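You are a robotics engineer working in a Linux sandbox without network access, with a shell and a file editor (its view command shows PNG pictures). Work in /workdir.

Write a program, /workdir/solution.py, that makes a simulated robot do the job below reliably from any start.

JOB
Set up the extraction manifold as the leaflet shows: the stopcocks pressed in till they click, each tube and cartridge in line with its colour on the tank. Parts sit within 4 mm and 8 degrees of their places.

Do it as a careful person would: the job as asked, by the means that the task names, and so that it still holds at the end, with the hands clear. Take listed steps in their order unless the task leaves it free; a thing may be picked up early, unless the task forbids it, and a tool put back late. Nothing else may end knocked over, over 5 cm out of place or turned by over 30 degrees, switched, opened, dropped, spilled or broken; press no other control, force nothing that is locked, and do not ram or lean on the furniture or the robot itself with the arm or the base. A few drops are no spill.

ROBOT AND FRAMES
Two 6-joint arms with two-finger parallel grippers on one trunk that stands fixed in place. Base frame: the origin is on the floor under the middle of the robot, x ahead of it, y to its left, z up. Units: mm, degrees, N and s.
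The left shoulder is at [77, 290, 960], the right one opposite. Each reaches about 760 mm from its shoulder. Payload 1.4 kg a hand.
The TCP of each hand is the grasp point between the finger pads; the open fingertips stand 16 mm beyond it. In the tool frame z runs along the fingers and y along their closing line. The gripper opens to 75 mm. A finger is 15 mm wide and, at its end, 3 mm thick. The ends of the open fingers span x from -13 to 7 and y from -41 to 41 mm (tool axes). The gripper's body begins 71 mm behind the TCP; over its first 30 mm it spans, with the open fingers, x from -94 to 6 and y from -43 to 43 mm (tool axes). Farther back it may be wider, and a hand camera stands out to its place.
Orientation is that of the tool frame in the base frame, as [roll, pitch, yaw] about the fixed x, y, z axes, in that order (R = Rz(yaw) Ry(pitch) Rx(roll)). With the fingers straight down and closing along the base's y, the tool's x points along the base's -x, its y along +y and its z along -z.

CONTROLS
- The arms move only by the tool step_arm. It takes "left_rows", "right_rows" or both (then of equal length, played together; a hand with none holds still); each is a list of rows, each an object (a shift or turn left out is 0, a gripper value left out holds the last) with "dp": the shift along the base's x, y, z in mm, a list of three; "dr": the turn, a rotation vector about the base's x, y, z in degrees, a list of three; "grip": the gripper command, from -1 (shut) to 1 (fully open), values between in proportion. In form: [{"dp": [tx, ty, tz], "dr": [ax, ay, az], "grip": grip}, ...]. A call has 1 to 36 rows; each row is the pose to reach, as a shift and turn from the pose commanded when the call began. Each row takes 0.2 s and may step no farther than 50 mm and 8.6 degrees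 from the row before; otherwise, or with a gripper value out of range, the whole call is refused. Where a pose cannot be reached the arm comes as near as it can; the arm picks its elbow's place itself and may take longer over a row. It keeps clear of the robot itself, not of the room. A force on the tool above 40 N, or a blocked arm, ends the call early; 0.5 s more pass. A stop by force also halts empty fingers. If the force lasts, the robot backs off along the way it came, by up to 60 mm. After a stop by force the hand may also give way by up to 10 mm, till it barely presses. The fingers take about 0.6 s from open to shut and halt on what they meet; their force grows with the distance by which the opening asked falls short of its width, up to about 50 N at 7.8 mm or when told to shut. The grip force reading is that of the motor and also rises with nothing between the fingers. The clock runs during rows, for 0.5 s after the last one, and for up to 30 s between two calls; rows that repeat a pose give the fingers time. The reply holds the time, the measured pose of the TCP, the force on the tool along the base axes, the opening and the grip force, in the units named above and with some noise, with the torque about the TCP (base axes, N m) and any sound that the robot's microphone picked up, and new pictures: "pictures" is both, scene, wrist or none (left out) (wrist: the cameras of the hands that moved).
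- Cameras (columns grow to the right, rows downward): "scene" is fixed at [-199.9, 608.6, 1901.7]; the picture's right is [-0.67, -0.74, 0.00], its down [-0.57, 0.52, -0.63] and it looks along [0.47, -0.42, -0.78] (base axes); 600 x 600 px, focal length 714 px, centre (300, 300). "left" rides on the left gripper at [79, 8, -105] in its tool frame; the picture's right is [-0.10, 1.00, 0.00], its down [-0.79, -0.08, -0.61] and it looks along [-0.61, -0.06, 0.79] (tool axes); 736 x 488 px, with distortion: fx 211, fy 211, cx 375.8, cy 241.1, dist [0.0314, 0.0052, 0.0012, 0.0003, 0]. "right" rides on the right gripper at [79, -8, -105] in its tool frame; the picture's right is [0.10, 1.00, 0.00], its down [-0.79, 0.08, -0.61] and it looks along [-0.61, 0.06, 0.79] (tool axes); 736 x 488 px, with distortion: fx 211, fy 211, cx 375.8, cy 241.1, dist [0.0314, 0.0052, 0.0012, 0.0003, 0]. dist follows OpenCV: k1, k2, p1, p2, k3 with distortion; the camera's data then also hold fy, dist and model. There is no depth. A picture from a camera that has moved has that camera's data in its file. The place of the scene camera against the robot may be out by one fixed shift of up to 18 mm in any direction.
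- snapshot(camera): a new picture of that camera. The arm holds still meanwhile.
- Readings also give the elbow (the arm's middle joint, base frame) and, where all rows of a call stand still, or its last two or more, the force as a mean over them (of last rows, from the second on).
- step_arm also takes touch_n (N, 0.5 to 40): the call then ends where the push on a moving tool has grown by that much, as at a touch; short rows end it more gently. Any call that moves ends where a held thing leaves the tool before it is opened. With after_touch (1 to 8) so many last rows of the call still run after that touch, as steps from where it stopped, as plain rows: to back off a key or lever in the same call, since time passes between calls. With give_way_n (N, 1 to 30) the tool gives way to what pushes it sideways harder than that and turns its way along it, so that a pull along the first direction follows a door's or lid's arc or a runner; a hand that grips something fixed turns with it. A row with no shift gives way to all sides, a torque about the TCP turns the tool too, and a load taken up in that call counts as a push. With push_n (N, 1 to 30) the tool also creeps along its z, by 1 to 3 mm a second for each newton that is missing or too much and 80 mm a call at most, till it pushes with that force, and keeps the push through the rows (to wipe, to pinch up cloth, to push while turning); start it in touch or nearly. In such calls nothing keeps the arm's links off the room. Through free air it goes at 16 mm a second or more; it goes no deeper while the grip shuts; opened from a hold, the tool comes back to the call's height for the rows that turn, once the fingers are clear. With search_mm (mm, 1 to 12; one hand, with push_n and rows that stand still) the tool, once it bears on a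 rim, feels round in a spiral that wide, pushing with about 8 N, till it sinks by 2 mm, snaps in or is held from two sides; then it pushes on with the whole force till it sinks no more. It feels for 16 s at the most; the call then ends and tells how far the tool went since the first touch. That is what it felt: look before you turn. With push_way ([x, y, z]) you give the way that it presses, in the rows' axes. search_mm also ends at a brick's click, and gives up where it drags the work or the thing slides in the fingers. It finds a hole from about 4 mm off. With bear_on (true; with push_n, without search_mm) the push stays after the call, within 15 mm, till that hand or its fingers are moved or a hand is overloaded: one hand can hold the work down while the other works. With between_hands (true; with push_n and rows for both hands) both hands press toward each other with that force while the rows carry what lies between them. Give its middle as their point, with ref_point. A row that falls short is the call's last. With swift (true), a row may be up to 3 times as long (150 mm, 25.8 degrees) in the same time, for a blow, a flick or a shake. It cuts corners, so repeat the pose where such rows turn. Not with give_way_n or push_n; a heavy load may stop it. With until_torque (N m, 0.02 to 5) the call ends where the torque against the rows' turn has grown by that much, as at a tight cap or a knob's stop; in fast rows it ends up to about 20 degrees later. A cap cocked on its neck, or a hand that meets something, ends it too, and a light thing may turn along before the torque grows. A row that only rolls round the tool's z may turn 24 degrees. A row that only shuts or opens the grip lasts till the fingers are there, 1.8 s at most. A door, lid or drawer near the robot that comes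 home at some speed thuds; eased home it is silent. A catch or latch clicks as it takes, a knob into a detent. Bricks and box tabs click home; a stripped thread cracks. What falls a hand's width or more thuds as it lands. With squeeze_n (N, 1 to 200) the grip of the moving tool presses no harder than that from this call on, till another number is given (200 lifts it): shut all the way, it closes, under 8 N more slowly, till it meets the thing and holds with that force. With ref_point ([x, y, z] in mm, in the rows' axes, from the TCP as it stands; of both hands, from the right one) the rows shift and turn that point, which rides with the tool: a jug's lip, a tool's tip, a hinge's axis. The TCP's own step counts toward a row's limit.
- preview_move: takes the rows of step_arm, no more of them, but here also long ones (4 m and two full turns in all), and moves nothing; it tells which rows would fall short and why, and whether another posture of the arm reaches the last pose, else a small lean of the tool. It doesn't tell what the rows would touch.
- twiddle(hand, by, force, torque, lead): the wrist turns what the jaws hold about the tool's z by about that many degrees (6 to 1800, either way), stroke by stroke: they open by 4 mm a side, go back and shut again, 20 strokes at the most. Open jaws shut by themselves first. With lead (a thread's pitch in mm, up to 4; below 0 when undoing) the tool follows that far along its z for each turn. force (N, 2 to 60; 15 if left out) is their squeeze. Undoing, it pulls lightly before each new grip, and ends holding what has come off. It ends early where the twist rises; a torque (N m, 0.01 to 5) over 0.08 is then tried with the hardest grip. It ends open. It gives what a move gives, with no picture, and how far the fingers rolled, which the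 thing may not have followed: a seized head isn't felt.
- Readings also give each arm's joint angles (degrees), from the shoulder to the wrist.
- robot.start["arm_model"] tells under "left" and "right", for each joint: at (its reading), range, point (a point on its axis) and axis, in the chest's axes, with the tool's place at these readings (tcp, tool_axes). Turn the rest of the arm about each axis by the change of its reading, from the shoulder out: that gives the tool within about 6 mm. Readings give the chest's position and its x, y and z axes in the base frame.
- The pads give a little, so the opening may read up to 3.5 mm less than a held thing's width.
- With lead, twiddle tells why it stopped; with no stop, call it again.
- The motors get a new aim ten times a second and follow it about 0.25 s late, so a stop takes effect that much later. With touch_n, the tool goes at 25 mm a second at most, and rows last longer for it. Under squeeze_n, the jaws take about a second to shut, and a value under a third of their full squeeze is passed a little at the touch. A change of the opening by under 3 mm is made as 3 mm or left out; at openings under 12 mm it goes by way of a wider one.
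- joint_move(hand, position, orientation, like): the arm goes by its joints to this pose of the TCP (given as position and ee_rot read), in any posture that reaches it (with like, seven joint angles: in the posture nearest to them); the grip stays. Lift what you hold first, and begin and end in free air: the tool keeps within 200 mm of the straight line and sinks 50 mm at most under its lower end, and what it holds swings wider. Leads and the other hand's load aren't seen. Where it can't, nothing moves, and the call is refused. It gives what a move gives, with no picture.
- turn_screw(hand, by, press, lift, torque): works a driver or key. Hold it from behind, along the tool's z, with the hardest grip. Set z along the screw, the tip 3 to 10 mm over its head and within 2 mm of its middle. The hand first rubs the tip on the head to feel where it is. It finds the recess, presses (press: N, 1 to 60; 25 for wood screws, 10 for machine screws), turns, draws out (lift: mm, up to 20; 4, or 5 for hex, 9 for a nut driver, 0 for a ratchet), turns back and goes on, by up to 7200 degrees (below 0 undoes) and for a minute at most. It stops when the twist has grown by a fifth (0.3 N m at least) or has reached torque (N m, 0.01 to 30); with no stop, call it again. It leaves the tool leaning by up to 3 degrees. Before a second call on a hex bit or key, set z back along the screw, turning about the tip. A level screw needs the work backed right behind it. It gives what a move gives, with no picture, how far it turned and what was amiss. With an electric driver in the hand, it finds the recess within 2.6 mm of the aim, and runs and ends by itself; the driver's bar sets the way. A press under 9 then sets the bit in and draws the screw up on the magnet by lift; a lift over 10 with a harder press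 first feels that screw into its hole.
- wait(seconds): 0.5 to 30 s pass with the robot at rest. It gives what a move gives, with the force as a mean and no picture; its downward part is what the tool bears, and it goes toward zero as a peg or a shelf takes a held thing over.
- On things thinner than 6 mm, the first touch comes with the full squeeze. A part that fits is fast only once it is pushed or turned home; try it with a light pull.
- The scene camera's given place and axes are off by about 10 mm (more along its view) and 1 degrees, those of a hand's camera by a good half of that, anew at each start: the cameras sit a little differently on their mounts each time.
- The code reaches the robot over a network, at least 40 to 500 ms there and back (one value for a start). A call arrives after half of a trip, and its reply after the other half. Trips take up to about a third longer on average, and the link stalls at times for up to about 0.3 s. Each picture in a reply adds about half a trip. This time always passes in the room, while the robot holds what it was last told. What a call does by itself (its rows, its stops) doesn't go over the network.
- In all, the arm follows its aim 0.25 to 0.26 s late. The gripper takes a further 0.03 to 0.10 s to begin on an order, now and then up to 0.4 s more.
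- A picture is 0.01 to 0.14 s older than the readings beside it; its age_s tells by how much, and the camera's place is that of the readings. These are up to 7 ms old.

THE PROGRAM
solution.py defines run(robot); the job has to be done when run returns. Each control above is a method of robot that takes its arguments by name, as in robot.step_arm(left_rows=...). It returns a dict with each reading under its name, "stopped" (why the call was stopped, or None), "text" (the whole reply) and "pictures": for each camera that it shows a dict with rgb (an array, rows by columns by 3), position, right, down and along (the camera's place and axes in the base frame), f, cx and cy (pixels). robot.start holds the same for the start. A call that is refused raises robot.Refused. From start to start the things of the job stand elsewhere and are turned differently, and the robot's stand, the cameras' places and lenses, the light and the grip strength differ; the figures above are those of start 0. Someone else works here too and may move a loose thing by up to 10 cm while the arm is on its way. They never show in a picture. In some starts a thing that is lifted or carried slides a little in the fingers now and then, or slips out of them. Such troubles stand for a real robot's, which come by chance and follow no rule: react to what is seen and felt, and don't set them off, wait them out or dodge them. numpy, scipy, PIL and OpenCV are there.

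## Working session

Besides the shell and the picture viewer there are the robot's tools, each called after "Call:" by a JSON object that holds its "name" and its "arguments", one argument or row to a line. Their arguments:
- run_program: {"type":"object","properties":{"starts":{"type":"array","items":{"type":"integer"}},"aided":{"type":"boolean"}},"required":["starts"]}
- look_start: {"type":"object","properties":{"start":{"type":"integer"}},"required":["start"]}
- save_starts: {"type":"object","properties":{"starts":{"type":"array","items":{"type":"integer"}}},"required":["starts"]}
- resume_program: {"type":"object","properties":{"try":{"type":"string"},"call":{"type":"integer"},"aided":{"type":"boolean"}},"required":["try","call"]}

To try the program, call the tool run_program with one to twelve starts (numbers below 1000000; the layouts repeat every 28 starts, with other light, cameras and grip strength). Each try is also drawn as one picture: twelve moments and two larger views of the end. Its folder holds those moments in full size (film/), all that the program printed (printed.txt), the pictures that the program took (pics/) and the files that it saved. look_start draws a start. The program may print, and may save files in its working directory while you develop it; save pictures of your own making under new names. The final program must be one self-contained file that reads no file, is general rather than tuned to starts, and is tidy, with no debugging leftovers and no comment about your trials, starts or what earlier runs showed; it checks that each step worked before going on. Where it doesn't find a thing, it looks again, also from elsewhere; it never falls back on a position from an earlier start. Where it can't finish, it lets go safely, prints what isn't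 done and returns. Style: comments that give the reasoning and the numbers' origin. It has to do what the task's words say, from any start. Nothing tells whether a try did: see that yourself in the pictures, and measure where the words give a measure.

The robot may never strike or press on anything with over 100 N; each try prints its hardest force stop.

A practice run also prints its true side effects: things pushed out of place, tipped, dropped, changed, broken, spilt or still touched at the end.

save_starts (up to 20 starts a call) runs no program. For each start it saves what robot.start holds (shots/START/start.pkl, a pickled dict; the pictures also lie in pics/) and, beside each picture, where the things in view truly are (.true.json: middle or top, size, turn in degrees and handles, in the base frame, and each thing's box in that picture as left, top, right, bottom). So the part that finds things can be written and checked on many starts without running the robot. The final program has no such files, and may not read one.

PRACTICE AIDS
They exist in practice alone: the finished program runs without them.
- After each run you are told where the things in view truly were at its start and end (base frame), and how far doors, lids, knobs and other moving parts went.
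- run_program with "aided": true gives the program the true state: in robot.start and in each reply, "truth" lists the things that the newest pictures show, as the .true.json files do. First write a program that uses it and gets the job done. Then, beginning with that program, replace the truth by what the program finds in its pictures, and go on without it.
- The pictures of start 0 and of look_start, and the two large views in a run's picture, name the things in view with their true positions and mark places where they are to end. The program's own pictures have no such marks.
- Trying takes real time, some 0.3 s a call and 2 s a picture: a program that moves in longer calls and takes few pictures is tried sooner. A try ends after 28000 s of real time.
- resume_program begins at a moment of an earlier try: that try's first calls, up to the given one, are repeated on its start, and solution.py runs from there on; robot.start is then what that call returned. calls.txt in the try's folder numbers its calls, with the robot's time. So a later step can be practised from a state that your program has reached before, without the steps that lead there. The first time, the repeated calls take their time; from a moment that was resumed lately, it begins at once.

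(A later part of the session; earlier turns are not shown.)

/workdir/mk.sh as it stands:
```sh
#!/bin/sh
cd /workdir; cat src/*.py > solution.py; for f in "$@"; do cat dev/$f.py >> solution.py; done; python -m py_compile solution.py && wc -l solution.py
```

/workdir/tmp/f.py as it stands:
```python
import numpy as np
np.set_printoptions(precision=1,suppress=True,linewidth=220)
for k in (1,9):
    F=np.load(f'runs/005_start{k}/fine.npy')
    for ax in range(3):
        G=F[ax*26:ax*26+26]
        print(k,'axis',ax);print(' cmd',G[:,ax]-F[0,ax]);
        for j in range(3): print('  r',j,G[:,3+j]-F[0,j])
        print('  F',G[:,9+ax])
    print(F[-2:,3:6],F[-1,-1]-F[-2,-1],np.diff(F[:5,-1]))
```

```bash
cd /workdir; sed -n 150,185p src/d_world.py; cat src/e_hand.py
```

```text
        self.small = len(shape.marks) == 1              # mostly white or clear, and told by its one coloured piece
        self.votes = np.zeros((len(shape.marks), 3))    # how blue, green and yellow its marks have looked
        world.things.append(self)

    def put(self, parent, local, sigmas):
        """Expects it at that pose on the parent, give or take that many mm and degrees along its own axes."""
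        self.parent, self.local = parent, local
        self.belief.fade(self.slot, 0, sigmas)

    def loosen(self, sigmas):
        self.belief.loosen(self.slot, sigmas)

    def jolt(self):
        """Allows for a touch, which may have shifted it and all that it rests on."""
        self.loosen(self.play * np.array([1, 1, 0.1, 0.05, 0.05, 0.5]))
        if isinstance(self.parent, Thing):
            self.parent.jolt()

    def place(self):
        T, rate = self.parent.place() if self.parent else (np.eye(4), np.zeros((6, len(self.belief.mean))))
        expected = T @ self.local
        T = expected @ pose(*self.belief.mean[self.slot].reshape(2, 3))
        rate[:, self.slot] = twists(T[:3, 3], expected)
        return T, rate

    def pose(self):
        T = self.local @ pose(*self.belief.mean[self.slot].reshape(2, 3))
        return self.parent.pose() @ T if self.parent else T

    def lose(self):
        """Gives up its place. Someone may have moved it by up to 100 mm, on the table or onto a board."""
        T = self.pose()
        if not self.small:
            level = pose(np.r_[T[:2, 3], TABLE + MAT / 2], heading_of(T[:3, 0]) * Z)
            self.whereabouts.insert(0, (None, level, [55, 55, 4, 1, 1, 20]))
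        self.put(None, T, [0.02] * 6)
# ---------------------------------------------------------------- moving the hands

def hand_pose(position, heading, tilt):
    """The tool with its fingers leaning from straight down by tilt toward heading, and closing level."""
    return pose(position, np.multiply.outer(heading, Z)) @ pose(degrees=np.multiply.outer(180 - np.array(tilt), Y))


def between(start, end, spacing):
    """Poses along the straight way from start to end, at most that many mm, or a quarter as many degrees, apart."""
    step = difference(end, start)
    count = int(max(norm(step[:3]), 4 * norm(step[3:])) / spacing) + 1
    return moved(start, np.outer(np.arange(1, count + 1) / count, step))


def clearance(poses, points, obstacles, enough):
    """For each pose of a tool, how near these points of it come to the table or an obstacle; `enough` at the most."""
    places = apply(poses, points).reshape(-1, 3)
    nearest = np.minimum(places[:, 2] - TABLE, enough)
    for shape, T in obstacles:
        corners = apply(T, np.vstack([hull.points for hull, _, _ in shape.solids]))
        near = ((places > corners.min(0) - enough) & (places < corners.max(0) + enough)).all(1)
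        nearest[near] = np.minimum(nearest[near], shape.distance(apply(inverse(T), places[near]), enough))
    return nearest.reshape(len(poses), len(points)).min(1)


class Hand(Arm):
    """An arm that moves its true tool, as the filter knows it, and keeps off the things that are known."""

    def __init__(self, robot, world, name):
        super().__init__(world.belief, name, robot.start)
        self.robot, self.world = robot, world
        self.side = 1 if name == "left" else -1
        self.other, self.calibrated = None, False
        self.fingers = Thing(world, "fingers", finger_shape(self.width))
        self.gripper = Thing(world, "gripper", gripper_shape())
        for part in (self.fingers, self.gripper):
            part.parent, part.found = self, True
        self.finger_skin, self.gripper_skin = finger_shape(0.02).skin(4), self.gripper.shape.skin(14)

    def send(self, steps, width=None, **options):
        grip = {} if width is None else {"grip": float(np.clip(2 * width / OPEN - 1, -1, 1))}
        rows = [{"dp": step[:3].tolist(), "dr": step[3:].tolist(), **grip} for step in np.array(steps, float)]
        reply = self.robot.step_arm(**{self.name + "_rows": rows}, **options)
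        for hand in (self, self.other):
            hand.read(reply)
        self.fingers.shape = finger_shape(self.width)
        part = self.held
        # The pads give by up to 3.5 mm; fingers that are nearer than that hold nothing.
        if part and self.width < part.girth - 5:
            self.held, self.load = None, 0
            part.lose()
            raise Setback(f"the {part.name} has slipped out of the fingers")
        if part and any(sound in str(reply.get("heard")) for sound in ("snap", "click")):
            part.clicked = True
        return reply

    def grip(self, width):
        return self.send(np.zeros((2, 6)), width)

    def steps_to(self, goals):
        """The rows that lead to these true poses. They count from the reading, so the arm's present sag is kept."""
        readings = inverse(self.error(self.solve(goals)[0])) @ moved(goals, -self.belief.mean[self.rest])
        return difference(readings, self.reading)

    def go(self, goal, pace=25, **options):
        """Straight to a pose, at that many mm a row."""
        while True:
            way = between(self.pose(), goal, pace)
            if self.send(self.steps_to(way[:36]), **options)["stopped"]:
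                raise Setback(f"the {self.name} hand has met something on its way")
            if len(way) <= 36:
                return

    def nudge(self, T, step):
        """Shifts and turns the pose T, which rides with the tool. Two more rows let the joints stop creeping."""
        steps = self.steps_to(between(self.pose(), moved(T, step) @ inverse(T) @ self.pose(), 5))
        if self.send(np.vstack([steps, steps[-1], steps[-1]]))["stopped"]:
            raise Setback(f"the {self.name} hand is blocked")

    def settle(self, goal, within):
        """The joints stick and slip by about 1 mm, so this repeats small moves till one of them ends near enough."""
        for _ in range(6):
            step = difference(goal, self.pose())
            if norm(step[:2]) < within and abs(step[2]) < 1 + within and norm(step[3:]) < 0.5 + within / 2:
                return
            self.nudge(self.pose(), 0.7 * step)

    def press(self):
        """Pushes straight down, harder and harder till the held part clicks in, and eases off.

        The wrist is twenty times as soft as the elbow, so a hand that is just sent lower pushes along its slant and
        tips the tank. Instead each joint is aimed off by what its share of an upright force takes."""
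        angles, (tool, points, axes) = self.angles, self.links(self.angles[None])
        levers = np.cross(axes[0], tool[0, :3, 3] - points[0]) / 1000
        aims, demand = [tool[0]], np.zeros(3)
        for force in np.arange(0, 34, 2.0):
            demand += 2 * Z + (0.2, 0.2, 0.4) * (force * Z - self.force)
            aim = self.links((angles - np.degrees(levers @ demand / self.STIFFNESS))[None])[0][0]
            # With its aim 140 mm or 30 degrees away the arm counts as blocked, and at 40 N it stops.
            offset = difference(aim, aims[0])
            if self.held.clicked or norm(offset[:3]) > 125 or norm(offset[3:]) > 26 or norm(self.force) > 35:
                break
            if self.send(np.outer([1 / 3, 2 / 3, 1, 1, 1], difference(aim, aims[-1])))["stopped"]:
                return
            aims.append(aim)
        self.send(difference(np.array(aims[::-1] + aims[:1]), aims[-1]))

    def skin(self, width):
        apart = np.sign(self.finger_skin[:, 1:2]) * width / 2 * Y
        return np.vstack([self.finger_skin + apart, self.gripper_skin])

    def shortfall(self, poses):
        """By how many mm poses are out of reach, if 12 mm are to be left outward for the model's errors."""
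        return self.solve(pose(12 * unit((poses[:, :3, 3] - self.points[0]) * (1, 1, 0))) @ poses)[1]

    def reaches(self, poses):
        return self.shortfall(poses) < 1

    def travel(self, goal, width=None):
        """Straight, or else up, across and down: the lowest way on which hand and load pass everything by 15 mm."""
        here, obstacles = self.pose(), self.world.obstacles(self)
        points = self.skin(max(self.width, width or 0))
        if self.held:
            points = np.vstack([points, apply(inverse(here) @ self.held.pose(), self.held.shape.skin(12))])
        for level in min(here[2, 3], goal[2, 3]) + np.arange(0, 400, 12):
            up, over = (raised(T, max(level - T[2, 3], 0)) for T in (here, goal))
            way = np.concatenate([up[None], between(up, over, 15)])
            room = clearance(way, points, obstacles, 15)
            # Where an end of it lies between things, the way may narrow toward that end, down to 6 mm.
            needs = [max(room[end] - 1, 6) + 0.25 * norm(way[:, :3, 3] - way[end, :3, 3], axis=1) for end in (0, -1)]
            if (room >= np.minimum(np.minimum(*needs), 15)).all():
                break
        else:
            raise Setback(f"the {self.name} hand finds no free way")
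        for leg, grip in ((up, None), (over, width), (goal, None)):
            if norm(difference(leg, self.pose())) > 5 or grip:
                self.go(leg, width=grip)

    def withdraw(self):
        """Draws the open fingers 40 mm away from what they stand around: backward if that is as free, else upward."""
        here, obstacles = self.pose(), self.world.obstacles(self)
        ways = [between(here, goal, 8) for goal in (here @ pose(-40 * Z), raised(here, 40))]
        self.go(max(ways, key=lambda way: clearance(way, self.skin(self.width), obstacles, 3).sum())[-1], 6)

    def picture(self):
        return self.world.see(self, self.send(np.zeros((1, 6)), pictures="wrist")["pictures"][self.name])

    def look(self, *sought):
        """Takes a picture, searches it for the sought things, and learns from all that it shows.

        Returns for each thing in view the share of its outline that is borne out."""
        picture, world = self.picture(), self.world
        if self.held:
            self.held.slacken(0.3)
        found = [member for thing in sought if world.seek(self, picture, thing) for member in world.family(thing)]
        shares = world.absorb(self, picture, skip=found + [self.other.fingers])
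        # The small parts show few edges; their colour in its place proves as much.
        shares.update(dict.fromkeys(world.read_marks(self, picture) | set(found), 1))
        return shares

    def calibrate(self):
        """Finds the camera's true mount from the outline of the open fingers."""
        picture, prior = self.picture(), self.belief.mean
        for shift in grid((0, -6, 6), (0, -6, 6)):
            self.belief.mean = prior.copy()
            self.belief.mean[self.mount][:2] += shift
            cov, tally = self.world.fit(self, picture, [self.fingers], prior, 10)
            due, agree = tally[self.fingers]
            if agree > 0.85 * due:
                self.belief.cov, self.calibrated = cov, True
                return
        self.belief.mean = prior
```

```bash
cd /workdir; cat src/f_job.py
```

```text
# ---------------------------------------------------------------- the job

class Seat:
    """A place for a part, on a base or (with none) on the table."""

    def __init__(self, base, local, entry, port=None, falls=(0,)):
        self.base, self.local = base, local
        self.port = port        # which of the tank's labels tells the colour that belongs here
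        self.entry = entry      # how far above it the part first meets what takes it
        self.falls = falls      # how far above it the part may be let go

    def pose(self):
        return self.base.pose() @ self.local if self.base else self.local


class Part(Thing):
    """A thing to be put in. It is gripped on an upright round piece of it."""

    def __init__(self, world, name, shape, girth, height, depth, play=0.2, mass=0.0, keyed=False):
        super().__init__(world, name, shape, play)
        self.girth = girth      # the diameter of the gripped piece
        self.height = height    # where the tool's axis crosses the part's
        self.depth = depth      # how far beyond the TCP that is
        self.mass = mass
        self.keyed = keyed      # whether its turn about its own axis matters
        self.home = self.seat = None    # where it was taken from, and where it is to go
        self.fall = 0           # how far above its seat it is to be let go
        self.clicked = False

    def grasp(self, heading, tilt):
        """The tool in the part's frame."""
        return hand_pose(self.height * Z, heading, tilt) @ pose(-self.depth * Z)

    def slips(self):
        """Its steps in the fingers, in its own axes: a mm down, a mm forward, a degree about the closing line."""
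        tool = inverse(self.pose()) @ self.parent.pose()
        across, down = tool[:3, 1], -self.pose()[2, :3]
        return np.array([np.r_[down, 0, 0, 0], np.r_[np.cross(down, across), 0, 0, 0],
                         np.r_[np.cross(apply(tool, self.depth * Z), np.radians(across)), across]])

    def slacken(self, swing):
        """Allows for a small slip in the fingers, and for a swing by that many degrees."""
        slips = self.slips() * np.array([[1], [0.2], [swing]])
        self.belief.cov[self.slot, self.slot] += slips.T @ slips
        self.loosen([0.15, 0.15, 0.1, 0.15, 0.15, 0.2 * self.keyed])

    def lose(self):
        """It may also have dropped into its seat, or back to where it was taken from."""
        super().lose()
        sigmas = [0.5, 0.5, 2, 1, 1, 10 * self.keyed + 0.02] if self.small else [12, 12, 8, 4, 3, 8]
        for seat in (self.home, self.seat):
            if seat and seat.base and norm((seat.pose() - self.local)[:2, 3]) < 30:
                self.whereabouts.insert(0, (seat.base, seat.local, sigmas))


# Where a hand looks from, as x, y and z from a spot on the table, heading and tilt; y and heading count outward.
VIEWS = [(-115, 0, 230, 0, 20), (-90, 90, 190, 15, 15), (-90, -170, 200, -30, 30), (-40, -40, 190, 15, 35),
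         (-130, -50, 280, 0, 15), (-110, -150, 280, 0, 30), (-110, 120, 260, 0, 30), (10, 30, 260, 0, 25)]


class Job:
    def __init__(self, robot):
        world = self.world = World()
        self.left, self.right = self.hands = [Hand(robot, world, name) for name in ("left", "right")]
        self.left.other, self.right.other = self.right, self.left
        self.tank = Thing(world, "tank", tank_shape(), 0.4)
        self.tube_board = Thing(world, "tube board", tube_board_shape(), 0.1)
        self.cartridge_board = Thing(world, "cartridge board", cartridge_board_shape(), 0.1)
        self.rack = Part(world, "rack", rack_shape(), 13.8, 100, 3, 0.8, 0.15, True)
        self.lid = Part(world, "lid", lid_shape(), 23.8, 55, 0, 1.0, 0.25, True)
        self.tubes = [Part(world, "tube", tube_shape(), 16, 92, 6) for _ in SLOTS]
        self.stopcocks = [Part(world, "stopcock", stopcock_shape(), 12.4, 26, 7, keyed=True) for _ in SLOTS]
        self.cartridges = [Part(world, "cartridge", cartridge_shape(), 19, 63, 5) for _ in SLOTS]
        for parts, board, y, z in ((self.tubes, self.tube_board, 0, 0), (self.cartridges, self.cartridge_board, 0, 0),
                                   (self.stopcocks, self.cartridge_board, COCK_ROW, COCK_FOOT)):
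            for part, x in zip(parts, SLOTS):
                part.home, part.found = Seat(board, pose((x, y, MAT + z)), 40), True
                part.put(board, part.home.local, [0.3, 0.3, 0.2, 0.3, 0.3, 2 if part.keyed else 0.02])
        # The things lie across the bench, the tank in the middle; the search reaches 160 mm and 40 degrees each way.
        for thing, y, z in ((self.tank, 0, 0), (self.tube_board, 300, 0), (self.lid, 300, MAT),
                            (self.cartridge_board, -300, 0), (self.rack, -300, MAT)):
            thing.whereabouts = [(None, pose((510, y, TABLE + z), -90 * Z), [80, 80, 0.2, 0.05, 0.05, 20])]
        # The leaflet's order. Each row is filled from its far end, so that the hand never reaches over what stands.
        # Next to the tank's end walls the fingers have no room at full depth; there a tube slides the last bit.
        stopcocks = self.stopcocks[::-1]
        self.steps = [([self.rack], Seat(self.tank, pose(TANK_FLOOR * Z), TANK_RIM - TANK_FLOOR))]
        self.steps += [(self.tubes[::-1], Seat(self.rack, pose((x, 0, RACK_FLOOR)), RACK_TOP - RACK_FLOOR, port, (0, 6, 12)))
                       for port, x in enumerate(PORTS)][::-1]
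        self.steps += [([self.lid], Seat(self.tank, pose(LID_SEAT * Z), LID_UNDERSIDE))]
        self.steps += [([stopcock], Seat(self.lid, pose((x, 0, PORT_TOP - COCK_TIP)), COCK_TIP))
                       for x, stopcock in zip(PORTS, stopcocks)]
        self.steps += [(self.cartridges, Seat(stopcock, pose((COCK_TOP - CARTRIDGE_TIP) * Z), CARTRIDGE_TIP, port))
                       for port, stopcock in enumerate(stopcocks)]

    # ------------------------------------------------------------ finding

    def find(self, hand, things, spot, least=2):
        """Looks over the table round a spot from one place after another. What does not show twice is lost."""
        sightings = dict.fromkeys(things, 0)
        for count, (x, y, z, heading, tilt) in enumerate(VIEWS):
            if count >= least and min(sightings.values()) >= 2:
                break
            view = hand_pose((spot[0] + x, spot[1] + hand.side * y, TABLE + z), hand.side * heading, tilt)[None]
            if hand.reaches(view)[0] and clearance(view, hand.skin(OPEN), self.world.obstacles(hand), 25)[0] >= 25:
                hand.travel(view[0], OPEN)
                if not hand.calibrated:
                    hand.calibrate()
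                if hand.calibrated:
                    shares = hand.look(*(thing for thing in things if not (thing.small and thing.found)))
                    for thing in things:
                        sightings[thing] += shares.get(thing, 0) > 0.6
        for thing in things:
            if sightings[thing] < 2 and thing.found:
                thing.lose()

    def survey(self):
        """Each hand looks over its side of the table and the middle. Four views apiece teach the arm's errors."""
        for hand, things in ((self.right, (self.cartridge_board, self.rack, self.tank)),
                             (self.left, (self.tube_board, self.lid, self.tank))):
            self.find(hand, things, (510, 300 * hand.side), 4)
            self.park(hand)

    def find_lost(self):
        """The nearer hand looks first, then the other one, as far as they are empty."""
        for thing in self.world.things:
            spot = thing.pose()[:2, 3]
            for hand in sorted(self.hands, key=lambda hand: -hand.side * spot[1]):
                if not thing.found and not hand.held:
                    self.park(hand.other)
                    self.find(hand, [thing], spot)
            if not thing.found:
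                raise Setback(f"the {thing.name} is not found")

    def look(self, hands, *expected):
        """These hands look. The expected things must show, and no loose thing in view may have left its place."""
        best = {}
        for hand in hands:
            for thing, share in hand.look().items():
                best[thing] = max(share, best.get(thing, 0))
        loose = [thing for thing in (self.tank, self.rack, self.lid) if thing.parent is None and thing in best]
        # A thing that bears others is borne out by them too.
        gone = [thing for thing in loose if max(best.get(member, 0) for member in self.world.family(thing)) < 0.25]
        gone += [thing for thing in expected if best.get(thing, 0) < (0.25 if thing.small else 0.35)]
        if gone:
            gone[0].lose()
            raise Setback(f"the {gone[0].name} is not where it should be")

    def park(self, hand):
        hand.travel(hand_pose((400, 330 * hand.side, 1000), 0, 30))

    # ------------------------------------------------------------ planning

    def effort(self, hand, part, T, grasps, lift, falls=(0,)):
        """For each grasp of the part at T, how awkward it is, and by how much it is best held higher."""
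        poses, obstacles = T @ grasps, self.world.obstacles(part, *self.hands)
        reached = hand.reaches(poses)
        reached[reached] = hand.reaches(raised(poses[reached], lift))
        # On its way the part has to pass over the tank's rim; up there the reach may be used to the full.
        strain = hand.shortfall(raised(poses[reached], max(lift, TABLE + TANK_RIM + 15 - T[2, 3])))
        costs = np.full((len(falls), len(poses)), np.inf)
        for cost, fall in zip(costs, falls):
            room = clearance(raised(poses[reached], fall), hand.skin(part.girth + 6), obstacles, 7)
            cost[reached] = np.where(room > 0, 0.3 * (7 - room) ** 2 + 0.4 * fall + (strain / 5) ** 2, np.inf)
        # Near its shoulder, pointing away from it and downward, the arm is steadiest and presses best.
        outward = poses[:, :3, 3] - hand.points[0]
        askew = (heading_of(poses[:, :3, 2]) - heading_of(outward) + 180) % 360 - 180
        posture = (norm(outward, axis=1) / 250) ** 2 + (askew / 30) ** 2 + 5 * (1 + poses[:, 2, 2])
        return costs.min(0) + posture, np.array(falls)[costs.argmin(0)]

    def plan(self, part, seat):
        """Chooses the hand, the grasp, and the fall into the seat: in reach at both ends and clear of all around.

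        A round part may arrive turned by any angle, so its frame is turned to make the same grasp hold at both ends."""
        headings, tilts = np.arange(-20, 201, 10.0), np.arange(20, 76, 5.0)
        grasps = part.grasp(*grid(tilts, headings).T[::-1])
        spins = headings[:, None] - headings
        plans = []
        for hand in self.hands:
            lift = max(seat.pose()[2, 3] + seat.entry - part.pose()[2, 3], 0) + 25
            at_pick = self.effort(hand, part, part.pose(), grasps, lift)[0].reshape(len(tilts), -1, 1)
            if np.isfinite(at_pick).any():
                at_seat, falls = (v.reshape(len(tilts), 1, -1) for v in
                                  self.effort(hand, part, seat.pose(), grasps, seat.entry + 25, seat.falls))
                total = at_pick + at_seat + np.where(part.keyed & (spins != 0), np.inf, 0)
                t, p, s = np.unravel_index(total.argmin(), total.shape)
                plans.append((total.min(), hand, part.grasp(headings[s], tilts[t]), spins[p, s], falls[t, 0, s]))
        if not plans or np.isinf(min(plan[0] for plan in plans)):
            raise Setback(f"the {part.name} or its place is out of reach")
        _, hand, grasp, spin, part.fall = min(plans, key=lambda plan: plan[0])
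        return hand, grasp, pose(degrees=spin * Z)

    def watch(self, hand, part, grasp, seat):
        """Brings the idle hand's camera to where it sees the part's way in, best at right angles to the other camera."""
        stations = [part.pose()] + [raised(seat.pose(), height) for height in (0, seat.entry + 20)]
        busy = [(shape, T @ grasp) for T in stations for shape in (hand.other.fingers.shape, hand.other.gripper.shape)]
        standing = self.world.obstacles(part, *self.hands)
        place = apply(seat.pose(), (seat.entry + 5) * Z)
        # The place is to lie beside and below the fingers, which fill the middle of the picture.
        distances, sideways, headings, tilts = grid((160, 200, 250, 310), (-0.9, 0, 0.9), range(-60, 16, 15), (20, 35, 50)).T
        spots = distances[:, None] * unit(np.outer(sideways, X) - 0.35 * Y + Z)
        poses = hand_pose((0, 0, 0), hand.side * headings, tilts)
        poses[:, :3, 3] = place - np.einsum("nij,nj->ni", poses[:, :3, :3], apply(hand.lens, spots))
        cameras = poses @ hand.lens
        eyes = cameras[:, :3, 3]
        other_sight = unit((place - (seat.pose() @ grasp @ hand.other.lens)[:3, 3])[:2])
        costs = distances / 60 + 3 * (unit((place - eyes)[:, :2]) @ other_sight) ** 2
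        for shape, T in standing + busy[-2:]:
            costs += 3 * shape.hides(apply(inverse(T), place), apply(inverse(T), eyes), np.zeros(len(eyes)))
        if seat.base is self.tank:
            # The glass does not show, so the labels have to: inside the picture, and from the front.
            labels = apply(inverse(cameras) @ self.tank.pose(), grid(PORTS, [LABEL_Y], [LABEL_Z]))
            facing = (unit(labels) * (inverse(cameras) @ self.tank.pose())[:, None, :3, 1]).sum(2)
            costs -= 8 * ((np.abs(labels[..., :2]) < labels[..., 2:] * (1.5, 0.95)).all(2) * facing.clip(0, 0.7)).mean(1)
        # The hand keeps short of the leaflet behind the tank, above the tank's rim, and to its own side.
        x, y, z = poses[:, :3, 3].T
        free = hand.reaches(poses) & (x < place[0] + 30) & (hand.side * (y - place[1]) > 50) & (z > TABLE + TANK_RIM + 20)
        obstacles = standing + busy + [(part.shape, T) for T in stations]
        costs[~free] = np.inf
        costs[free] += 30 - clearance(poses[free], hand.skin(hand.width), obstacles, 30)
        if free.any():
            hand.travel(poses[costs.argmin()])
        else:
            self.park(hand)

    # ------------------------------------------------------------ handling a part

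    def pick(self, hand, part, grasp, spin):
        hand.travel(raised(part.pose() @ spin @ grasp, 38), part.girth + 14)
        self.look([hand], part)
        if part.seat.port is not None and part.colour() != self.tank.colour(part.seat.port):
            part.seat = None
            raise Setback(f"seen from near, the {part.name} is {COLOUR_NAMES[part.colour()]}, unlike its label")
        hand.settle(raised(part.pose() @ spin @ grasp, 30), 1.5)
        hand.go(raised(part.pose() @ spin @ grasp, 1), 6)
        self.look([hand], part)
        hand.settle(part.pose() @ spin @ grasp, 0.8)
        hand.grip(0)
        if abs(hand.width - part.girth + 1) > 3:
            hand.grip(part.girth + 14)
            hand.withdraw()
            part.lose()
            raise Setback(f"the fingers have missed the {part.name}")
        base, T = part.parent, part.pose() @ spin
        if base is not part.seat.base:
            part.home = Seat(base, inverse(base.pose()) @ T if base else T, 40)
        part.jolt()
        part.put(hand, inverse(hand.pose()) @ T, [0.8, 0.8, 1, 1.5, 1.5, 2 if part.keyed else 0.02])
        hand.held, hand.load = part, part.mass
        hand.look()

    def carry(self, hand, seat):
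        part = hand.held
        hand.go(raised(hand.pose(), 45), 6)
        hand.look()
        hand.travel(raised(seat.pose(), seat.entry + 15) @ inverse(part.pose()) @ hand.pose())

    def lower(self, hand, T, entry, end):
        """Lowers the held part to that height over T, steering it as it goes, unless it comes to bear first."""
        part, lag, height = hand.held, 0, np.inf
        # A joint that sticks makes up for it at the next step; a lag that lasts is a push, of some 3 N at 6 mm.
        while lag < (6 if height < entry + 3 else 10):
            step = difference(T, part.pose())
            height = -step[2]
            if height < end + 0.7:
                break
            # Short steps where it enters and where it lands: each one also takes out some of the miss sideways.
            stride = min(2.5 if height > entry - 5 else np.clip(height - end - 4, 2.5, 12), height - end + 0.3)
            hand.nudge(part.pose(), np.r_[0.7 * step[:2], -stride, 0.4 * step[3:]])
            lag = max(0, 0.85 * lag + part.pose()[2, 3] - T[2, 3] - height + stride)
        if lag > 3:
            hand.send([np.r_[(lag - 2) * Z, 0, 0, 0]] * 3)
            part.slacken(3)

    def insert(self, hand, seat, fall, height):
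        """Lines the held part up at that height over a seat and lowers it. Returns whether it has gone in.

        Where it lands on the rim, it goes up and aims anew."""
        part = hand.held
        for attempt in range(6):
            for _ in range(5):
                self.look([hand, hand.other])
                step = difference(raised(seat.pose(), height), part.pose())
                if norm(step[:2]) < 1.5 and abs(step[2]) < 3 and norm(step[3:]) < 1.5:
                    break
                hand.nudge(part.pose(), step)
            # Later attempts feel round in a spiral, in case the pictures mislead the same way each time.
            aside = apply(pose(degrees=137 * attempt * Z), 0.35 * max(attempt - 1, 0) * X)
            self.lower(hand, pose(aside) @ seat.pose(), seat.entry, fall + 3)
            if seat.base:
                seat.base.jolt()
            self.look([hand, hand.other])
            miss = difference(part.pose(), seat.pose())
            # A tip that is as low as that, and over the hole, is in it. Beside the hole it would be 4 mm off or more.
            if miss[2] < fall + 5.5 and norm(miss[:2]) < 3.2 and norm(miss[3:]) < 6:
                self.lower(hand, seat.pose(), seat.entry, fall + 0.8)
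                return True
            height = seat.entry + 8
            hand.go(raised(hand.pose(), height - miss[2]), 5)
        return False

    def release(self, hand, seat):
        part = hand.held
        hand.held, hand.load = None, 0
        hand.grip(part.girth + 7)
        part.put(seat.base, seat.local, [2 * part.play, 2 * part.play, 1, 0.5, 0.5, 1.5 if part.keyed else 0.02])
        part.jolt()
        hand.withdraw()

    def put_back(self, hand):
        """Takes the held part back to where it was. Should that fail, it is set down on whatever is under it."""
        part, home = hand.held, hand.held.home
        try:
            self.carry(hand, home)
            self.insert(hand, home, 0, home.entry + 8)
        finally:
            if hand.held:
                T = part.pose()
                self.lower(hand, raised(T, home.pose()[2, 3] - T[2, 3]), 0, 0.8)
                self.release(hand, home)

    # ------------------------------------------------------------ the steps

    def choose(self, parts, seat):
        """The part for a seat: the one on its way there, or else the first free one most like the port's label."""
        for part in parts:
            if part.seat is seat:
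                return part
        colour = self.tank.colour(seat.port or 0)
        part = max((part for part in parts if not part.seat),
                   key=lambda part: part.colour() == colour or unit(part.votes[0])[colour] - 1)
        part.seat = seat
        return part

    def misfit(self, part):
        """How a part misses its seat, if it does. The limits leave a fifth of the job's own for the pictures' errors."""
        if not part.found or part.parent is not part.seat.base:
            return "is not in its place"
        miss = difference(part.pose(), part.seat.pose())
        if norm(miss[:3]) > 3.2 or norm(miss[3:]) > 6.4:
            return f"sits {norm(miss[:3]):.1f} mm and {norm(miss[3:]):.1f} degrees off"

    def flaw(self, part):
        return self.misfit(part) or ("has not clicked" if part in self.stopcocks and not part.clicked else None)

    def set_in(self, parts, seat):
        """One try at a step, from whatever state the last one has left."""
        self.find_lost()
        part = self.choose(parts, seat)
        if not self.flaw(part):
            return
        inside, astray = part.parent is seat.base, self.misfit(part) and not part.clicked
        hand = part.carrier()
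        if hand:
            self.watch(hand.other, part, inverse(part.pose()) @ hand.pose(), seat)
        else:
            hand, grasp, spin = self.plan(part, seat)
            self.watch(hand.other, part, grasp, seat)
            self.pick(hand, part, grasp, spin)
        if not inside:
            self.carry(hand, seat)
        # What only sits askew need not come out of its hole to be set right.
        if astray and not self.insert(hand, seat, part.fall, part.fall + 4 if inside else seat.entry + 8):
            self.put_back(hand)
            raise Setback(f"the {part.name} does not go in")
        if part in self.stopcocks:
            hand.press()
        self.release(hand, seat)
        self.look([hand, hand.other], part)
        if self.flaw(part):
            raise Setback(f"the {part.name} {self.flaw(part)}")

    def inspect(self):
        """Looks once more at all that stands on the tank."""
        self.park(self.right)
        self.find(self.left, [self.lid] + self.stopcocks + self.cartridges, self.tank.pose()[:2, 3] - 40 * X[:2])

    def persist(self, action, *arguments):
        for tries_left in reversed(range(6)):
            try:
                return action(*arguments)
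            except Setback as setback:
                print("Setback:", setback)
                if not tries_left:
                    raise

    def assemble(self):
        """Work on a base may shift it, so the rack is checked again under its tubes, and all on top at the end."""
        lower, upper = self.steps[:7], self.steps[7:]
        self.persist(self.survey)
        for step in lower + lower + upper:
            self.persist(self.set_in, *step)
        self.persist(self.inspect)
        for step in upper:
            self.persist(self.set_in, *step)

    def finish(self, hand):
        if hand.held:
            self.put_back(hand)
        self.park(hand)

    def report(self):
        for number, (parts, seat) in enumerate(self.steps, 1):
            part = self.choose(parts, seat)
            if self.flaw(part):
                print(f"Not done: part {number} of {len(self.steps)}, a {part.name}, {self.flaw(part)}")


def run(robot):
    job = Job(robot)
    for action in (job.assemble, lambda: job.persist(job.finish, job.right), lambda: job.persist(job.finish, job.left)):
        try:
            action()
        except (Setback, robot.Refused) as trouble:
            print("Given up:", trouble)
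    job.report()
```

```bash
cd /workdir; cat dev/debug.py dev/offl.py dev/sm.sh dev/resume.py dev/ed.py; ls dev; ls runs/013_start25 runs/012_start12 | head -30; df -h /workdir | tail -1; nproc; free -g
```

```text
# ======== development hooks
import pickle, time, os, traceback, builtins
np.set_printoptions(precision=1, suppress=True, linewidth=200)
_LOG = open("log.txt", "w"); _N = [0]; _T0 = time.time()
def _p(*w):
    builtins.print(_N[0], *[np.round(x, 1) if isinstance(x, (float, np.floating)) else x for x in w], file=_LOG, flush=True)
def print(*w):
    builtins.print(_N[0], *w); _p("!!", *w)
class _Robot:
    def __init__(s, r): s.r = r; s.start = r.start; s.Refused = r.Refused; s.truth = None; s.calls = []
    def __getattr__(s, n):
        def call(**k):
            rep = getattr(s.r, n)(**k); _N[0] += 1
            if rep.get("truth"): s.truth = rep["truth"]
            extra = {a: b for a, b in rep.items() if not a.startswith(("left_", "right_", "chest", "left joints", "right joints", "stops so", "stopped in")) and a not in ("text", "pictures", "truth", "time_s", "taken") and b}
            if "pictures" not in k or extra:
                h = "left" if "left_rows" in k else "right"; rows = k.get(h + "_rows", [{"dp": [0], "dr": [0]}])
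                _p("   ", n[:4], h[0], len(rows), np.array(rows[-1]["dp"]), np.array(rows[-1]["dr"]), {a: b for a, b in k.items() if "rows" not in a} or "", "->", rep[h + "_position"], "F", rep[h + "_force"], "w", rep[h + "_width"], rep[h + "_finger_force"], ("EXTRA", extra) if extra else "")
            s.calls.append((n, k, {a: b for a, b in rep.items() if a != "pictures"}))
            return rep
        return call
def _draw(W, arm, pic, k=2):
    im = cv2.resize((pic.rgb * 0.9).clip(0, 255).astype(np.uint8), None, fx=k, fy=k, interpolation=cv2.INTER_CUBIC)
    for p in W.outlines(arm.camera()[0], pic, [t for t in W.things if t.known()])[2]:
        cv2.circle(im, tuple(int(round(a)) for a in (p + .5) * k - .5), 1, (255, 0, 255), -1)
    return im[::-1, ::-1, ::-1]
_PLAIN = (int, float, bool, str, np.ndarray, np.floating, np.integer, np.bool_, tuple, type(None))
def _state(W):
    ix = lambda p: None if p is None else W.things.index(p) if isinstance(p, Thing) else p.name
    return dict(mean=W.belief.mean.copy(), cov=W.belief.cov[np.triu_indices(len(W.belief.cov))],
                things=[(ix(t.parent), {k: (v.copy() if isinstance(v, np.ndarray) else v) for k, v in vars(t).items() if k in ("local", "found", "votes", "lying", "clicked", "fall")}) for t in W.things],
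                seats=[{k: (ix(getattr(t, k).base), getattr(t, k).local, getattr(t, k).entry) for k in ("home", "seat") if getattr(t, k, None)} for t in W.things],
                where=[[(ix(p), l, s) for p, l, s in t.whereabouts] for t in W.things],
                arms={t.parent.name: {k: getattr(t.parent, k, None) for k in ("reading", "angles", "width", "load", "greys", "lens", "calibrated", "force")} for t in W.things if t.name == "fingers"})
_picture = Hand.picture
def _picture2(self):
    pic = _picture(self)
    if DEBUG_STATE: st = _state(self.world); st["arm"] = self.name; pickle.dump(st, open("s%04d.pkl" % _N[0], "wb"))
    self._before = self.pose(); self._pic = pic
    return pic
Hand.picture = _picture2
_look = Hand.look
def _look2(self, *a, **k):
    held = self.other.held or self.held
    h0 = held and inverse(held.parent.pose()) @ held.pose()
    raw = {}; absorb = self.world.absorb
    self.world.absorb = lambda *a, **k: (raw.update(absorb(*a, **k)), dict(raw))[1]
    try: shares = _look(self, *a, **k); pic = self._pic
    finally: del self.world.absorb
    by = {}
    for t, v in raw.items(): by.setdefault(t.name[:5] + ("B" if "board" in t.name else "") + ("*" if t is held else ""), []).append(v)
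    _p("  look", self.name[0], "jump", difference(self.pose(), self._before)[:3], " ".join("%s %.2f" % (n, np.median(v)) for n, v in by.items()), "held %s" % difference(inverse(h0) @ inverse(held.parent.pose()) @ held.pose(), np.eye(4)) if held else "")
    if DEBUG_PICS: cv2.imwrite("v%04d.jpg" % _N[0], _draw(self.world, self, pic), [cv2.IMWRITE_JPEG_QUALITY, 75])
    return shares
Hand.look = _look2
def _wrap(cls, name, tell):
    f = getattr(cls, name)
    def g(self, *a, **k):
        r = f(self, *a, **k); _p("*", name, *tell(self, r, *a)); return r
    setattr(cls, name, g)
def _ht(T): return int(round(heading_of(T[:3, 2]))), int(round(np.degrees(np.arccos(-T[2, 2]))))
def _room(job, r, part, seat):
    ob = job.world.obstacles(part, *job.hands); sk = r[0].skin(part.girth + 6)
    return clearance(np.array([part.pose() @ r[2] @ r[1], raised(seat.pose() @ r[1], part.fall)]), sk, ob, 8)
_jump = World.jump
def _jump2(self, arm, pic, things, slot, steps):
    m = self.belief.mean[slot].copy(); r = _jump(self, arm, pic, things, slot, steps)
    if r: _p("  JUMP", arm.name[0], "scene" if slot is arm.rest else things[0].name, self.belief.mean[slot] - m)
    return r
World.jump = _jump2
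_wrap(World, "search", lambda s, r, arm, pic, t, *a: (arm.name[0], t.name, r, t.pose()[:3, 3], heading_of(t.pose()[:3, 0])))
_wrap(Job, "plan", lambda s, r, part, seat: (part.name, s.world.things.index(part), r[0].name, _ht(r[1]), "spin", turn_of(r[2])[2], "fall", part.fall, "room", _room(s, r, part, seat)))
_wrap(Job, "watch", lambda s, r, hand, *a: (hand.name, hand.pose()[:3, 3], _ht(hand.pose())))
_wrap(Job, "pick", lambda s, r, hand, part, grasp, spin: (part.name, hand.width, difference(part.pose() @ grasp, hand.pose())))
_wrap(Job, "lower", lambda s, r, hand, T, entry, end: (hand.held.name, float(end), difference(hand.held.pose(), T), hand.force))
_wrap(Hand, "press", lambda s, r: (s.held.clicked, max(c[2][s.name + "_force"][2] for c in s.robot.calls[-4:]), s.force))
def _off(s, part): return difference(part.pose(), part.seat.pose()) if part.seat and part.parent is part.seat.base else ""
_wrap(Job, "release", lambda s, r, hand, seat: ("lid", _off(s, s.lid), "rack", _off(s, s.rack), "real %.0f cpu %.0f" % (time.time() - _T0, time.process_time())))
_wrap(Job, "report", lambda s, r: ["\n     %s %s %s" % (p.name, p.pose()[:3, 3], _off(s, p)) for p in s.world.things if isinstance(p, Part)])
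DEBUG_PICS = DEBUG_STATE = True
_run = run
def run(robot):
    r = _Robot(robot)
    try: _run(r)
    except Exception: _p(traceback.format_exc()); builtins.print(traceback.format_exc()[-400:])
    finally:
        pickle.dump(({k: v for k, v in robot.start.items()}, r.calls), open("calls.pkl", "wb")); builtins.print("real %.0f" % (time.time() - _T0))
"""Offline helpers: from offl import *"""
import sys, os, glob, json, pickle, time
_src = "".join(open(f).read() for f in sorted(glob.glob('/workdir/src/*.py'))) + open('/workdir/dev/resume.py').read()
exec(compile(_src, 'all', 'exec'))
np.set_printoptions(precision=2, suppress=True, linewidth=200)
class _Fake:
    def __init__(s, start): s.start = start
def load(run, n, first=None):
    start = pickle.load(open('/workdir/runs/%s/calls.pkl' % (first or run), 'rb'))[0]
    job = Job(_Fake(start)); st = pickle.load(open('/workdir/runs/%s/s%04d.pkl' % (run, n), 'rb')); _restore(job, st)
    return job, {h.name: h for h in job.hands}[st['arm']]
def ht(T): return int(round(heading_of(T[:3, 2]))), int(round(np.degrees(np.arccos(-T[2, 2]))))
from PIL import Image
import functools
@functools.lru_cache(None)
def _files(run):
    f=[f for f in glob.glob('/workdir/runs/%s/pics/*.png'%run) if not os.path.basename(f).startswith('000_')]
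    f.sort(key=lambda f:int(os.path.basename(f).split('_')[0])); return f
@functools.lru_cache(None)
def shots(run): return sorted(int(os.path.basename(f)[1:5]) for f in glob.glob('/workdir/runs/%s/s[0-9]*.pkl'%run))
def picdata(run,n):
    f=_files(run)[shots(run).index(n)]; d=json.load(open(f[:-4]+'.json')); d['rgb']=np.array(Image.open(f).convert('RGB')); return d
_calls={}
def calls(run):
    if run not in _calls: _calls[run]=pickle.load(open('/workdir/runs/%s/calls.pkl'%run,'rb'))
    return _calls[run]
def feed(job,run,n):
    """sets both hands' readings from call n (1-based) of the run, without fading twice"""
    rep=calls(run)[1][n-1][2]
    for h in job.hands: h.read(rep); h.fingers.shape=finger_shape(h.width)
def overlay(job,arm,pic,k=2):
    W=job.world; im=cv2.resize((pic.rgb * 0.9).clip(0, 255).astype(np.uint8),None,fx=k,fy=k,interpolation=cv2.INTER_CUBIC)
    for p in W.outlines(arm.camera()[0],pic,[t for t in W.things if t.known()])[2]:
        cv2.circle(im,tuple(int(round(a)) for a in (p+.5)*k-.5),1,(255,0,255),-1)
    return im[::-1,::-1].copy()
def names(sh): 
    by={}
    for t,v in sh.items(): by.setdefault(t.name[:5]+('B' if 'board' in t.name else ''),[]).append(v)
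    return ' '.join('%s %.2f'%(n,np.median(v)) for n,v in by.items())
#!/bin/sh
# summary of runs
for d in "$@"; do f=/workdir/runs/$d/log.txt; echo "== $d calls $(tail -25 $f | grep -o '^[0-9]*' | tail -1) jumps $(grep -c 'JUMP . scene' $f)/$(grep JUMP $f | grep -vc scene) lowers $(grep -c '\* lower .* [0-9]*[3-9]\.0 ' $f) $(grep '\* release' $f | tail -1 | sed 's/.*release//')"; grep '!!\|Traceback\|Error' $f | cut -c1-150; grep EXTRA $f | grep -v "snap\|click" | sed 's/ step.*EXTRA//' | cut -c1-170| head -8; done


def _restore(job, st):
    W = job.world; n = len(st["mean"]); C = np.zeros((n, n)); C[np.triu_indices(n)] = st["cov"]
    W.belief.mean, W.belief.cov = st["mean"].copy(), C + C.T - np.diag(np.diag(C))
    hands = {h.name: h for h in job.hands}
    for t, row in zip(W.things, st["things"]):
        p, d = row if len(row) == 2 else (row[0], dict(local=row[1], found=row[2], votes=row[3]))
        t.parent = None if p is None else hands[p] if isinstance(p, str) else W.things[p]
        vars(t).update(d)
        if isinstance(t, Part) and isinstance(p, str): hands[p].held = t
    th = lambda i: None if i is None else W.things[i]
    for t, seats, where in zip(W.things, st.get("seats", []), st.get("where", [])):
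        t.whereabouts = [(th(p), l, s) for p, l, s in where]
        if "home" in seats: t.home = Seat(th(seats["home"][0]), *seats["home"][1:])
        if "seat" in seats: t.seat = next(s for _, s in job.steps if s.base is th(seats["seat"][0]) and np.allclose(s.local, seats["seat"][1]))
    for name, d in st["arms"].items():
        hands[name].calibrated = True
        for k, v in d.items():
            if v is not None: setattr(hands[name], k, v)
        hands[name].fingers.shape = finger_shape(hands[name].width)
def _resumed(robot, tries):
    """tries: list of (first folder, state file); picks the one whose reading fits."""
    best = None
    for first, state in tries:
        st = pickle.load(open("/workdir/runs/" + state, "rb"))
        if "left_position" not in robot.start: best = (0, first, st); break
        d = sum(norm(st["arms"][h]["reading"][:3, 3] - robot.start[h + "_position"]) for h in ("left", "right"))
        if best is None or d < best[0]: best = (d, first, st)
    _p("resumed", best[:2])
    robot.start = pickle.load(open("/workdir/runs/" + best[1] + "/calls.pkl", "rb"))[0]
    job = Job(robot); _restore(job, best[2]); return job
def sub(f,a,b,n=1):
    f='/workdir/'+f; s=open(f).read(); assert s.count(a)>=1,(f,a); assert n==0 or s.count(a)==1,('many',a); open(f,'w').write(s.replace(a,b))
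def cut(f,a,b,new):
    """replace from the start of a up to (not including) b"""
    f='/workdir/'+f; s=open(f).read(); i=s.index(a); j=len(s) if b is None else s.index(b,i+1); open(f,'w').write(s[:i]+new+s[j:])
base0.py
calviews.py
debug.py
ed.py
errm.py
errm2.py
errm3.py
ex1.py
ex2.py
ex3.py
ex4.py
ex5.py
ex6.py
fing0.py
fing1.py
geo.py
gfit.py
gfit2.py
gfit3.py
kin.py
load.py
meas.py
off1.py
offl.py
prof.py
reach.py
resume.py
sfm.py
sheet.py
slip.py
sm.sh
stiff.py
t1.py
t10.py
t11.py
t2.py
t3.py
t4.py
t5.py
t6.py
t7.py
t8.py
t9.py
vs.py
runs/012_start12:
calls.pkl
calls.txt
film.png
log.txt
printed.txt
s0002.pkl
s0003.pkl
s0005.pkl
s0007.pkl
s0009.pkl
s0012.pkl
s0013.pkl
s0015.pkl
s0017.pkl
s0019.pkl
s0023.pkl
s0026.pkl
s0029.pkl
s0031.pkl
s0035.pkl
s0036.pkl
s0038.pkl
s0039.pkl
s0041.pkl
s0042.pkl
s0044.pkl
s0045.pkl
s0047.pkl
s0048.pkl
/dev/vda        252G  3.5G   78G   5% /
2
               total        used        free      shared  buff/cache   available
Mem:               3           0           3           0           0           3
Swap:              0           0           0
```

```bash
cd /workdir; ./mk.sh debug
```

```text
1539 solution.py
```

Call:
{"name": "run_program", "arguments": {
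  "starts": [20,25,26],
  "aided": true
}}

```text
start 20: the program ran to its end; ended at 1082 s after 733 calls; force stops 0; side effects: none; picture: runs/014_start20/film.png
truly, at the start (base frame, mm): manifold tank middle [551.0, 49.0, 802.0], turned -114.0 degrees; manifold rack middle [548.0, -282.0, 803.0], turned -97.0 degrees; manifold lid middle [416.0, 359.0, 780.0], turned -86.0 degrees; collection tube middle [545.0, 308.0, 798.0], turned -86.0 degrees; collection tube middle [537.0, 427.0, 798.0], turned -86.0 degrees; collection tube middle [534.0, 467.0, 798.0], turned -86.0 degrees; collection tube middle [542.0, 347.0, 798.0], turned -86.0 degrees; collection tube middle [547.0, 268.0, 798.0], turned -86.0 degrees; collection tube middle [539.0, 387.0, 798.0], turned -86.0 degrees; extraction cartridge middle [441.0, -249.0, 785.0], turned -97.0 degrees; extraction cartridge middle [428.0, -368.0, 785.0], turned -97.0 degrees; extraction cartridge middle [437.0, -289.0, 785.0], turned -97.0 degrees; extraction cartridge middle [451.0, -170.0, 785.0], turned -97.0 degrees; extraction cartridge middle [446.0, -209.0, 785.0], turned -97.0 degrees; extraction cartridge middle [432.0, -328.0, 785.0], turned -97.0 degrees; stopcock middle [382.0, -162.0, 768.0], turned -97.0 degrees
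truly, at the end (base frame, mm): manifold tank middle [551.0, 49.0, 802.0], turned -114.0 degrees; manifold rack middle [569.0, 54.0, 803.0], turned -113.0 degrees; manifold lid middle [567.0, 53.0, 869.0], turned -113.0 degrees; collection tube middle [594.0, 113.0, 804.0], turned -113.0 degrees; collection tube middle [605.0, 140.0, 804.0], turned -114.0 degrees; collection tube middle [582.0, 85.0, 804.0], turned -132.0 degrees; collection tube middle [555.0, 24.0, 804.0], turned -123.0 degrees; collection tube middle [531.0, -32.0, 804.0], turned -163.0 degrees; collection tube middle [544.0, -5.0, 804.0], turned -134.0 degrees; extraction cartridge middle [443.0, -248.0, 785.0], turned -97.0 degrees; extraction cartridge middle [429.0, -367.0, 785.0], turned -97.0 degrees; extraction cartridge middle [438.0, -288.0, 785.0], turned -97.0 degrees; extraction cartridge middle [452.0, -169.0, 785.0], turned -97.0 degrees; extraction cartridge middle [447.0, -208.0, 785.0], turned -97.0 degrees; extraction cartridge middle [434.0, -327.0, 785.0], turned -97.0 degrees; stopcock middle [383.0, -161.0, 768.0], turned -97.0 degrees
662 Setback: the stopcock does not go in
664 Setback: the stopcock is not where it should be
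682 Setback: the stopcock is not found
699 Setback: the stopcock is not found
716 Setback: the stopcock is not found
733 Setback: the stopcock is not found
733 Given up: the stopcock is not found
733 Not done: part 9 of 20, a stopcock, is not in its place
733 Not done: part 10 of 20, a stopcock, is not in its place
733 Not done: part 11 of 20, a stopcock, is not in its place
733 Not done: part 12 of 20, a stopcock, is not in its place
733 Not done: part 13 of 20, a stopcock, is not in its place
733 Not done: part 14 of 20, a stopcock, is not in its place
733 Not done: part 15 of 20, a cartridge, is not in its place
733 Not done: part 16 of 20, a cartridge, is not in its place
733 Not done: part 17 of 20, a cartridge, is not in its place
733 Not done: part 18 of 20, a cartridge, is not in its place
733 Not done: part 19 of 20, a cartridge, is not in its place
733 Not done: part 20 of 20, a cartridge, is not in its place
real 1481

start 25: the program ran to its end; ended at 1510 s after 1020 calls; force stops 0; side effects: none; picture: runs/014_start25/film.png
truly, at the start (base frame, mm): manifold tank middle [516.0, 60.0, 802.0], turned -87.0 degrees; manifold rack middle [610.0, -264.0, 803.0], turned -97.0 degrees; manifold lid middle [463.0, 379.0, 780.0], turned -102.0 degrees; collection tube middle [574.0, 295.0, 798.0], turned -102.0 degrees; collection tube middle [598.0, 412.0, 798.0], turned -102.0 degrees; collection tube middle [606.0, 451.0, 798.0], turned -102.0 degrees; collection tube middle [582.0, 334.0, 798.0], turned -102.0 degrees; collection tube middle [565.0, 255.0, 798.0], turned -102.0 degrees; collection tube middle [590.0, 373.0, 798.0], turned -102.0 degrees; extraction cartridge middle [503.0, -231.0, 785.0], turned -97.0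 degrees; extraction cartridge middle [489.0, -350.0, 785.0], turned -97.0 degrees; extraction cartridge middle [498.0, -271.0, 785.0], turned -97.0 degrees; extraction cartridge middle [512.0, -152.0, 785.0], turned -97.0 degrees; extraction cartridge middle [507.0, -191.0, 785.0], turned -97.0 degrees; extraction cartridge middle [494.0, -311.0, 785.0], turned -97.0 degrees; stopcock middle [443.0, -144.0, 768.0], turned -97.0 degrees
truly, at the end (base frame, mm): manifold tank middle [516.0, 60.0, 802.0], turned -87.0 degrees; manifold rack middle [527.0, 72.0, 803.0], turned -87.0 degrees; manifold lid middle [527.0, 72.0, 869.0], turned -87.0 degrees; collection tube middle [523.0, 136.0, 804.0], turned -107.0 degrees; collection tube middle [523.0, 166.0, 804.0], turned -93.0 degrees; collection tube middle [526.0, 106.0, 804.0], turned -116.0 degrees; collection tube middle [529.0, 38.0, 804.0], turned -117.0 degrees; collection tube middle [532.0, -22.0, 804.0], turned 173.0 degrees; collection tube middle [530.0, 8.0, 804.0], turned -107.0 degrees; extraction cartridge middle [522.0, 166.0, 937.0], turned -52.0 degrees; extraction cartridge middle [523.0, 135.0, 937.0], turned -26.0 degrees; extraction cartridge middle [529.0, 38.0, 937.0], turned -70.0 degrees; extraction cartridge middle [525.0, 106.0, 937.0], turned -44.0 degrees; extraction cartridge middle [531.0, 8.0, 937.0], turned -38.0 degrees; extraction cartridge middle [532.0, -22.0, 937.0], turned -18.0 degrees; stopcock middle [528.0, -22.0, 892.0], turned -87.0 degrees
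450 Setback: the stopcock has not clicked
599 Setback: the stopcock has not clicked
real 2152

start 26: the program ran to its end; ended at 1652 s after 942 calls; force stops 0; side effects: none; picture: runs/014_start26/film.png
truly, at the start (base frame, mm): manifold tank middle [531.0, 39.0, 802.0], turned -87.0 degrees; manifold rack middle [596.0, -283.0, 803.0], turned -94.0 degrees; manifold lid middle [453.0, 359.0, 780.0], turned -88.0 degrees; collection tube middle [580.0, 304.0, 798.0], turned -88.0 degrees; collection tube middle [575.0, 424.0, 798.0], turned -88.0 degrees; collection tube middle [573.0, 464.0, 798.0], turned -88.0 degrees; collection tube middle [578.0, 344.0, 798.0], turned -88.0 degrees; collection tube middle [582.0, 264.0, 798.0], turned -88.0 degrees; collection tube middle [577.0, 384.0, 798.0], turned -88.0 degrees; extraction cartridge middle [487.0, -255.0, 785.0], turned -94.0 degrees; extraction cartridge middle [479.0, -375.0, 785.0], turned -94.0 degrees; extraction cartridge middle [484.0, -295.0, 785.0], turned -94.0 degrees; extraction cartridge middle [493.0, -175.0, 785.0], turned -94.0 degrees; extraction cartridge middle [490.0, -215.0, 785.0], turned -94.0 degrees; extraction cartridge middle [481.0, -335.0, 785.0], turned -94.0 degrees; stopcock middle [424.0, -170.0, 768.0], turned -94.0 degrees
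truly, at the end (base frame, mm): manifold tank middle [530.0, 39.0, 802.0], turned -87.0 degrees; manifold rack middle [544.0, 52.0, 803.0], turned -87.0 degrees; manifold lid middle [544.0, 50.0, 869.0], turned -87.0 degrees; collection tube middle [540.0, 115.0, 804.0], turned -97.0 degrees; collection tube middle [538.0, 146.0, 804.0], turned -88.0 degrees; collection tube middle [542.0, 85.0, 804.0], turned -107.0 degrees; collection tube middle [545.0, 19.0, 804.0], turned -87.0 degrees; collection tube middle [548.0, -41.0, 804.0], turned -136.0 degrees; collection tube middle [547.0, -12.0, 804.0], turned -118.0 degrees; extraction cartridge middle [539.0, 144.0, 937.0], turned -55.0 degrees; extraction cartridge middle [540.0, 114.0, 937.0], turned -29.0 degrees; extraction cartridge middle [546.0, 16.0, 937.0], turned -57.0 degrees; extraction cartridge middle [542.0, 84.0, 937.0], turned -38.0 degrees; extraction cartridge middle [547.0, -14.0, 937.0], turned -48.0 degrees; extraction cartridge middle [549.0, -44.0, 937.0], turned -26.0 degrees; stopcock middle [545.0, -44.0, 892.0], turned -86.0 degrees
414 Setback: the stopcock has not clicked
real 2242
```

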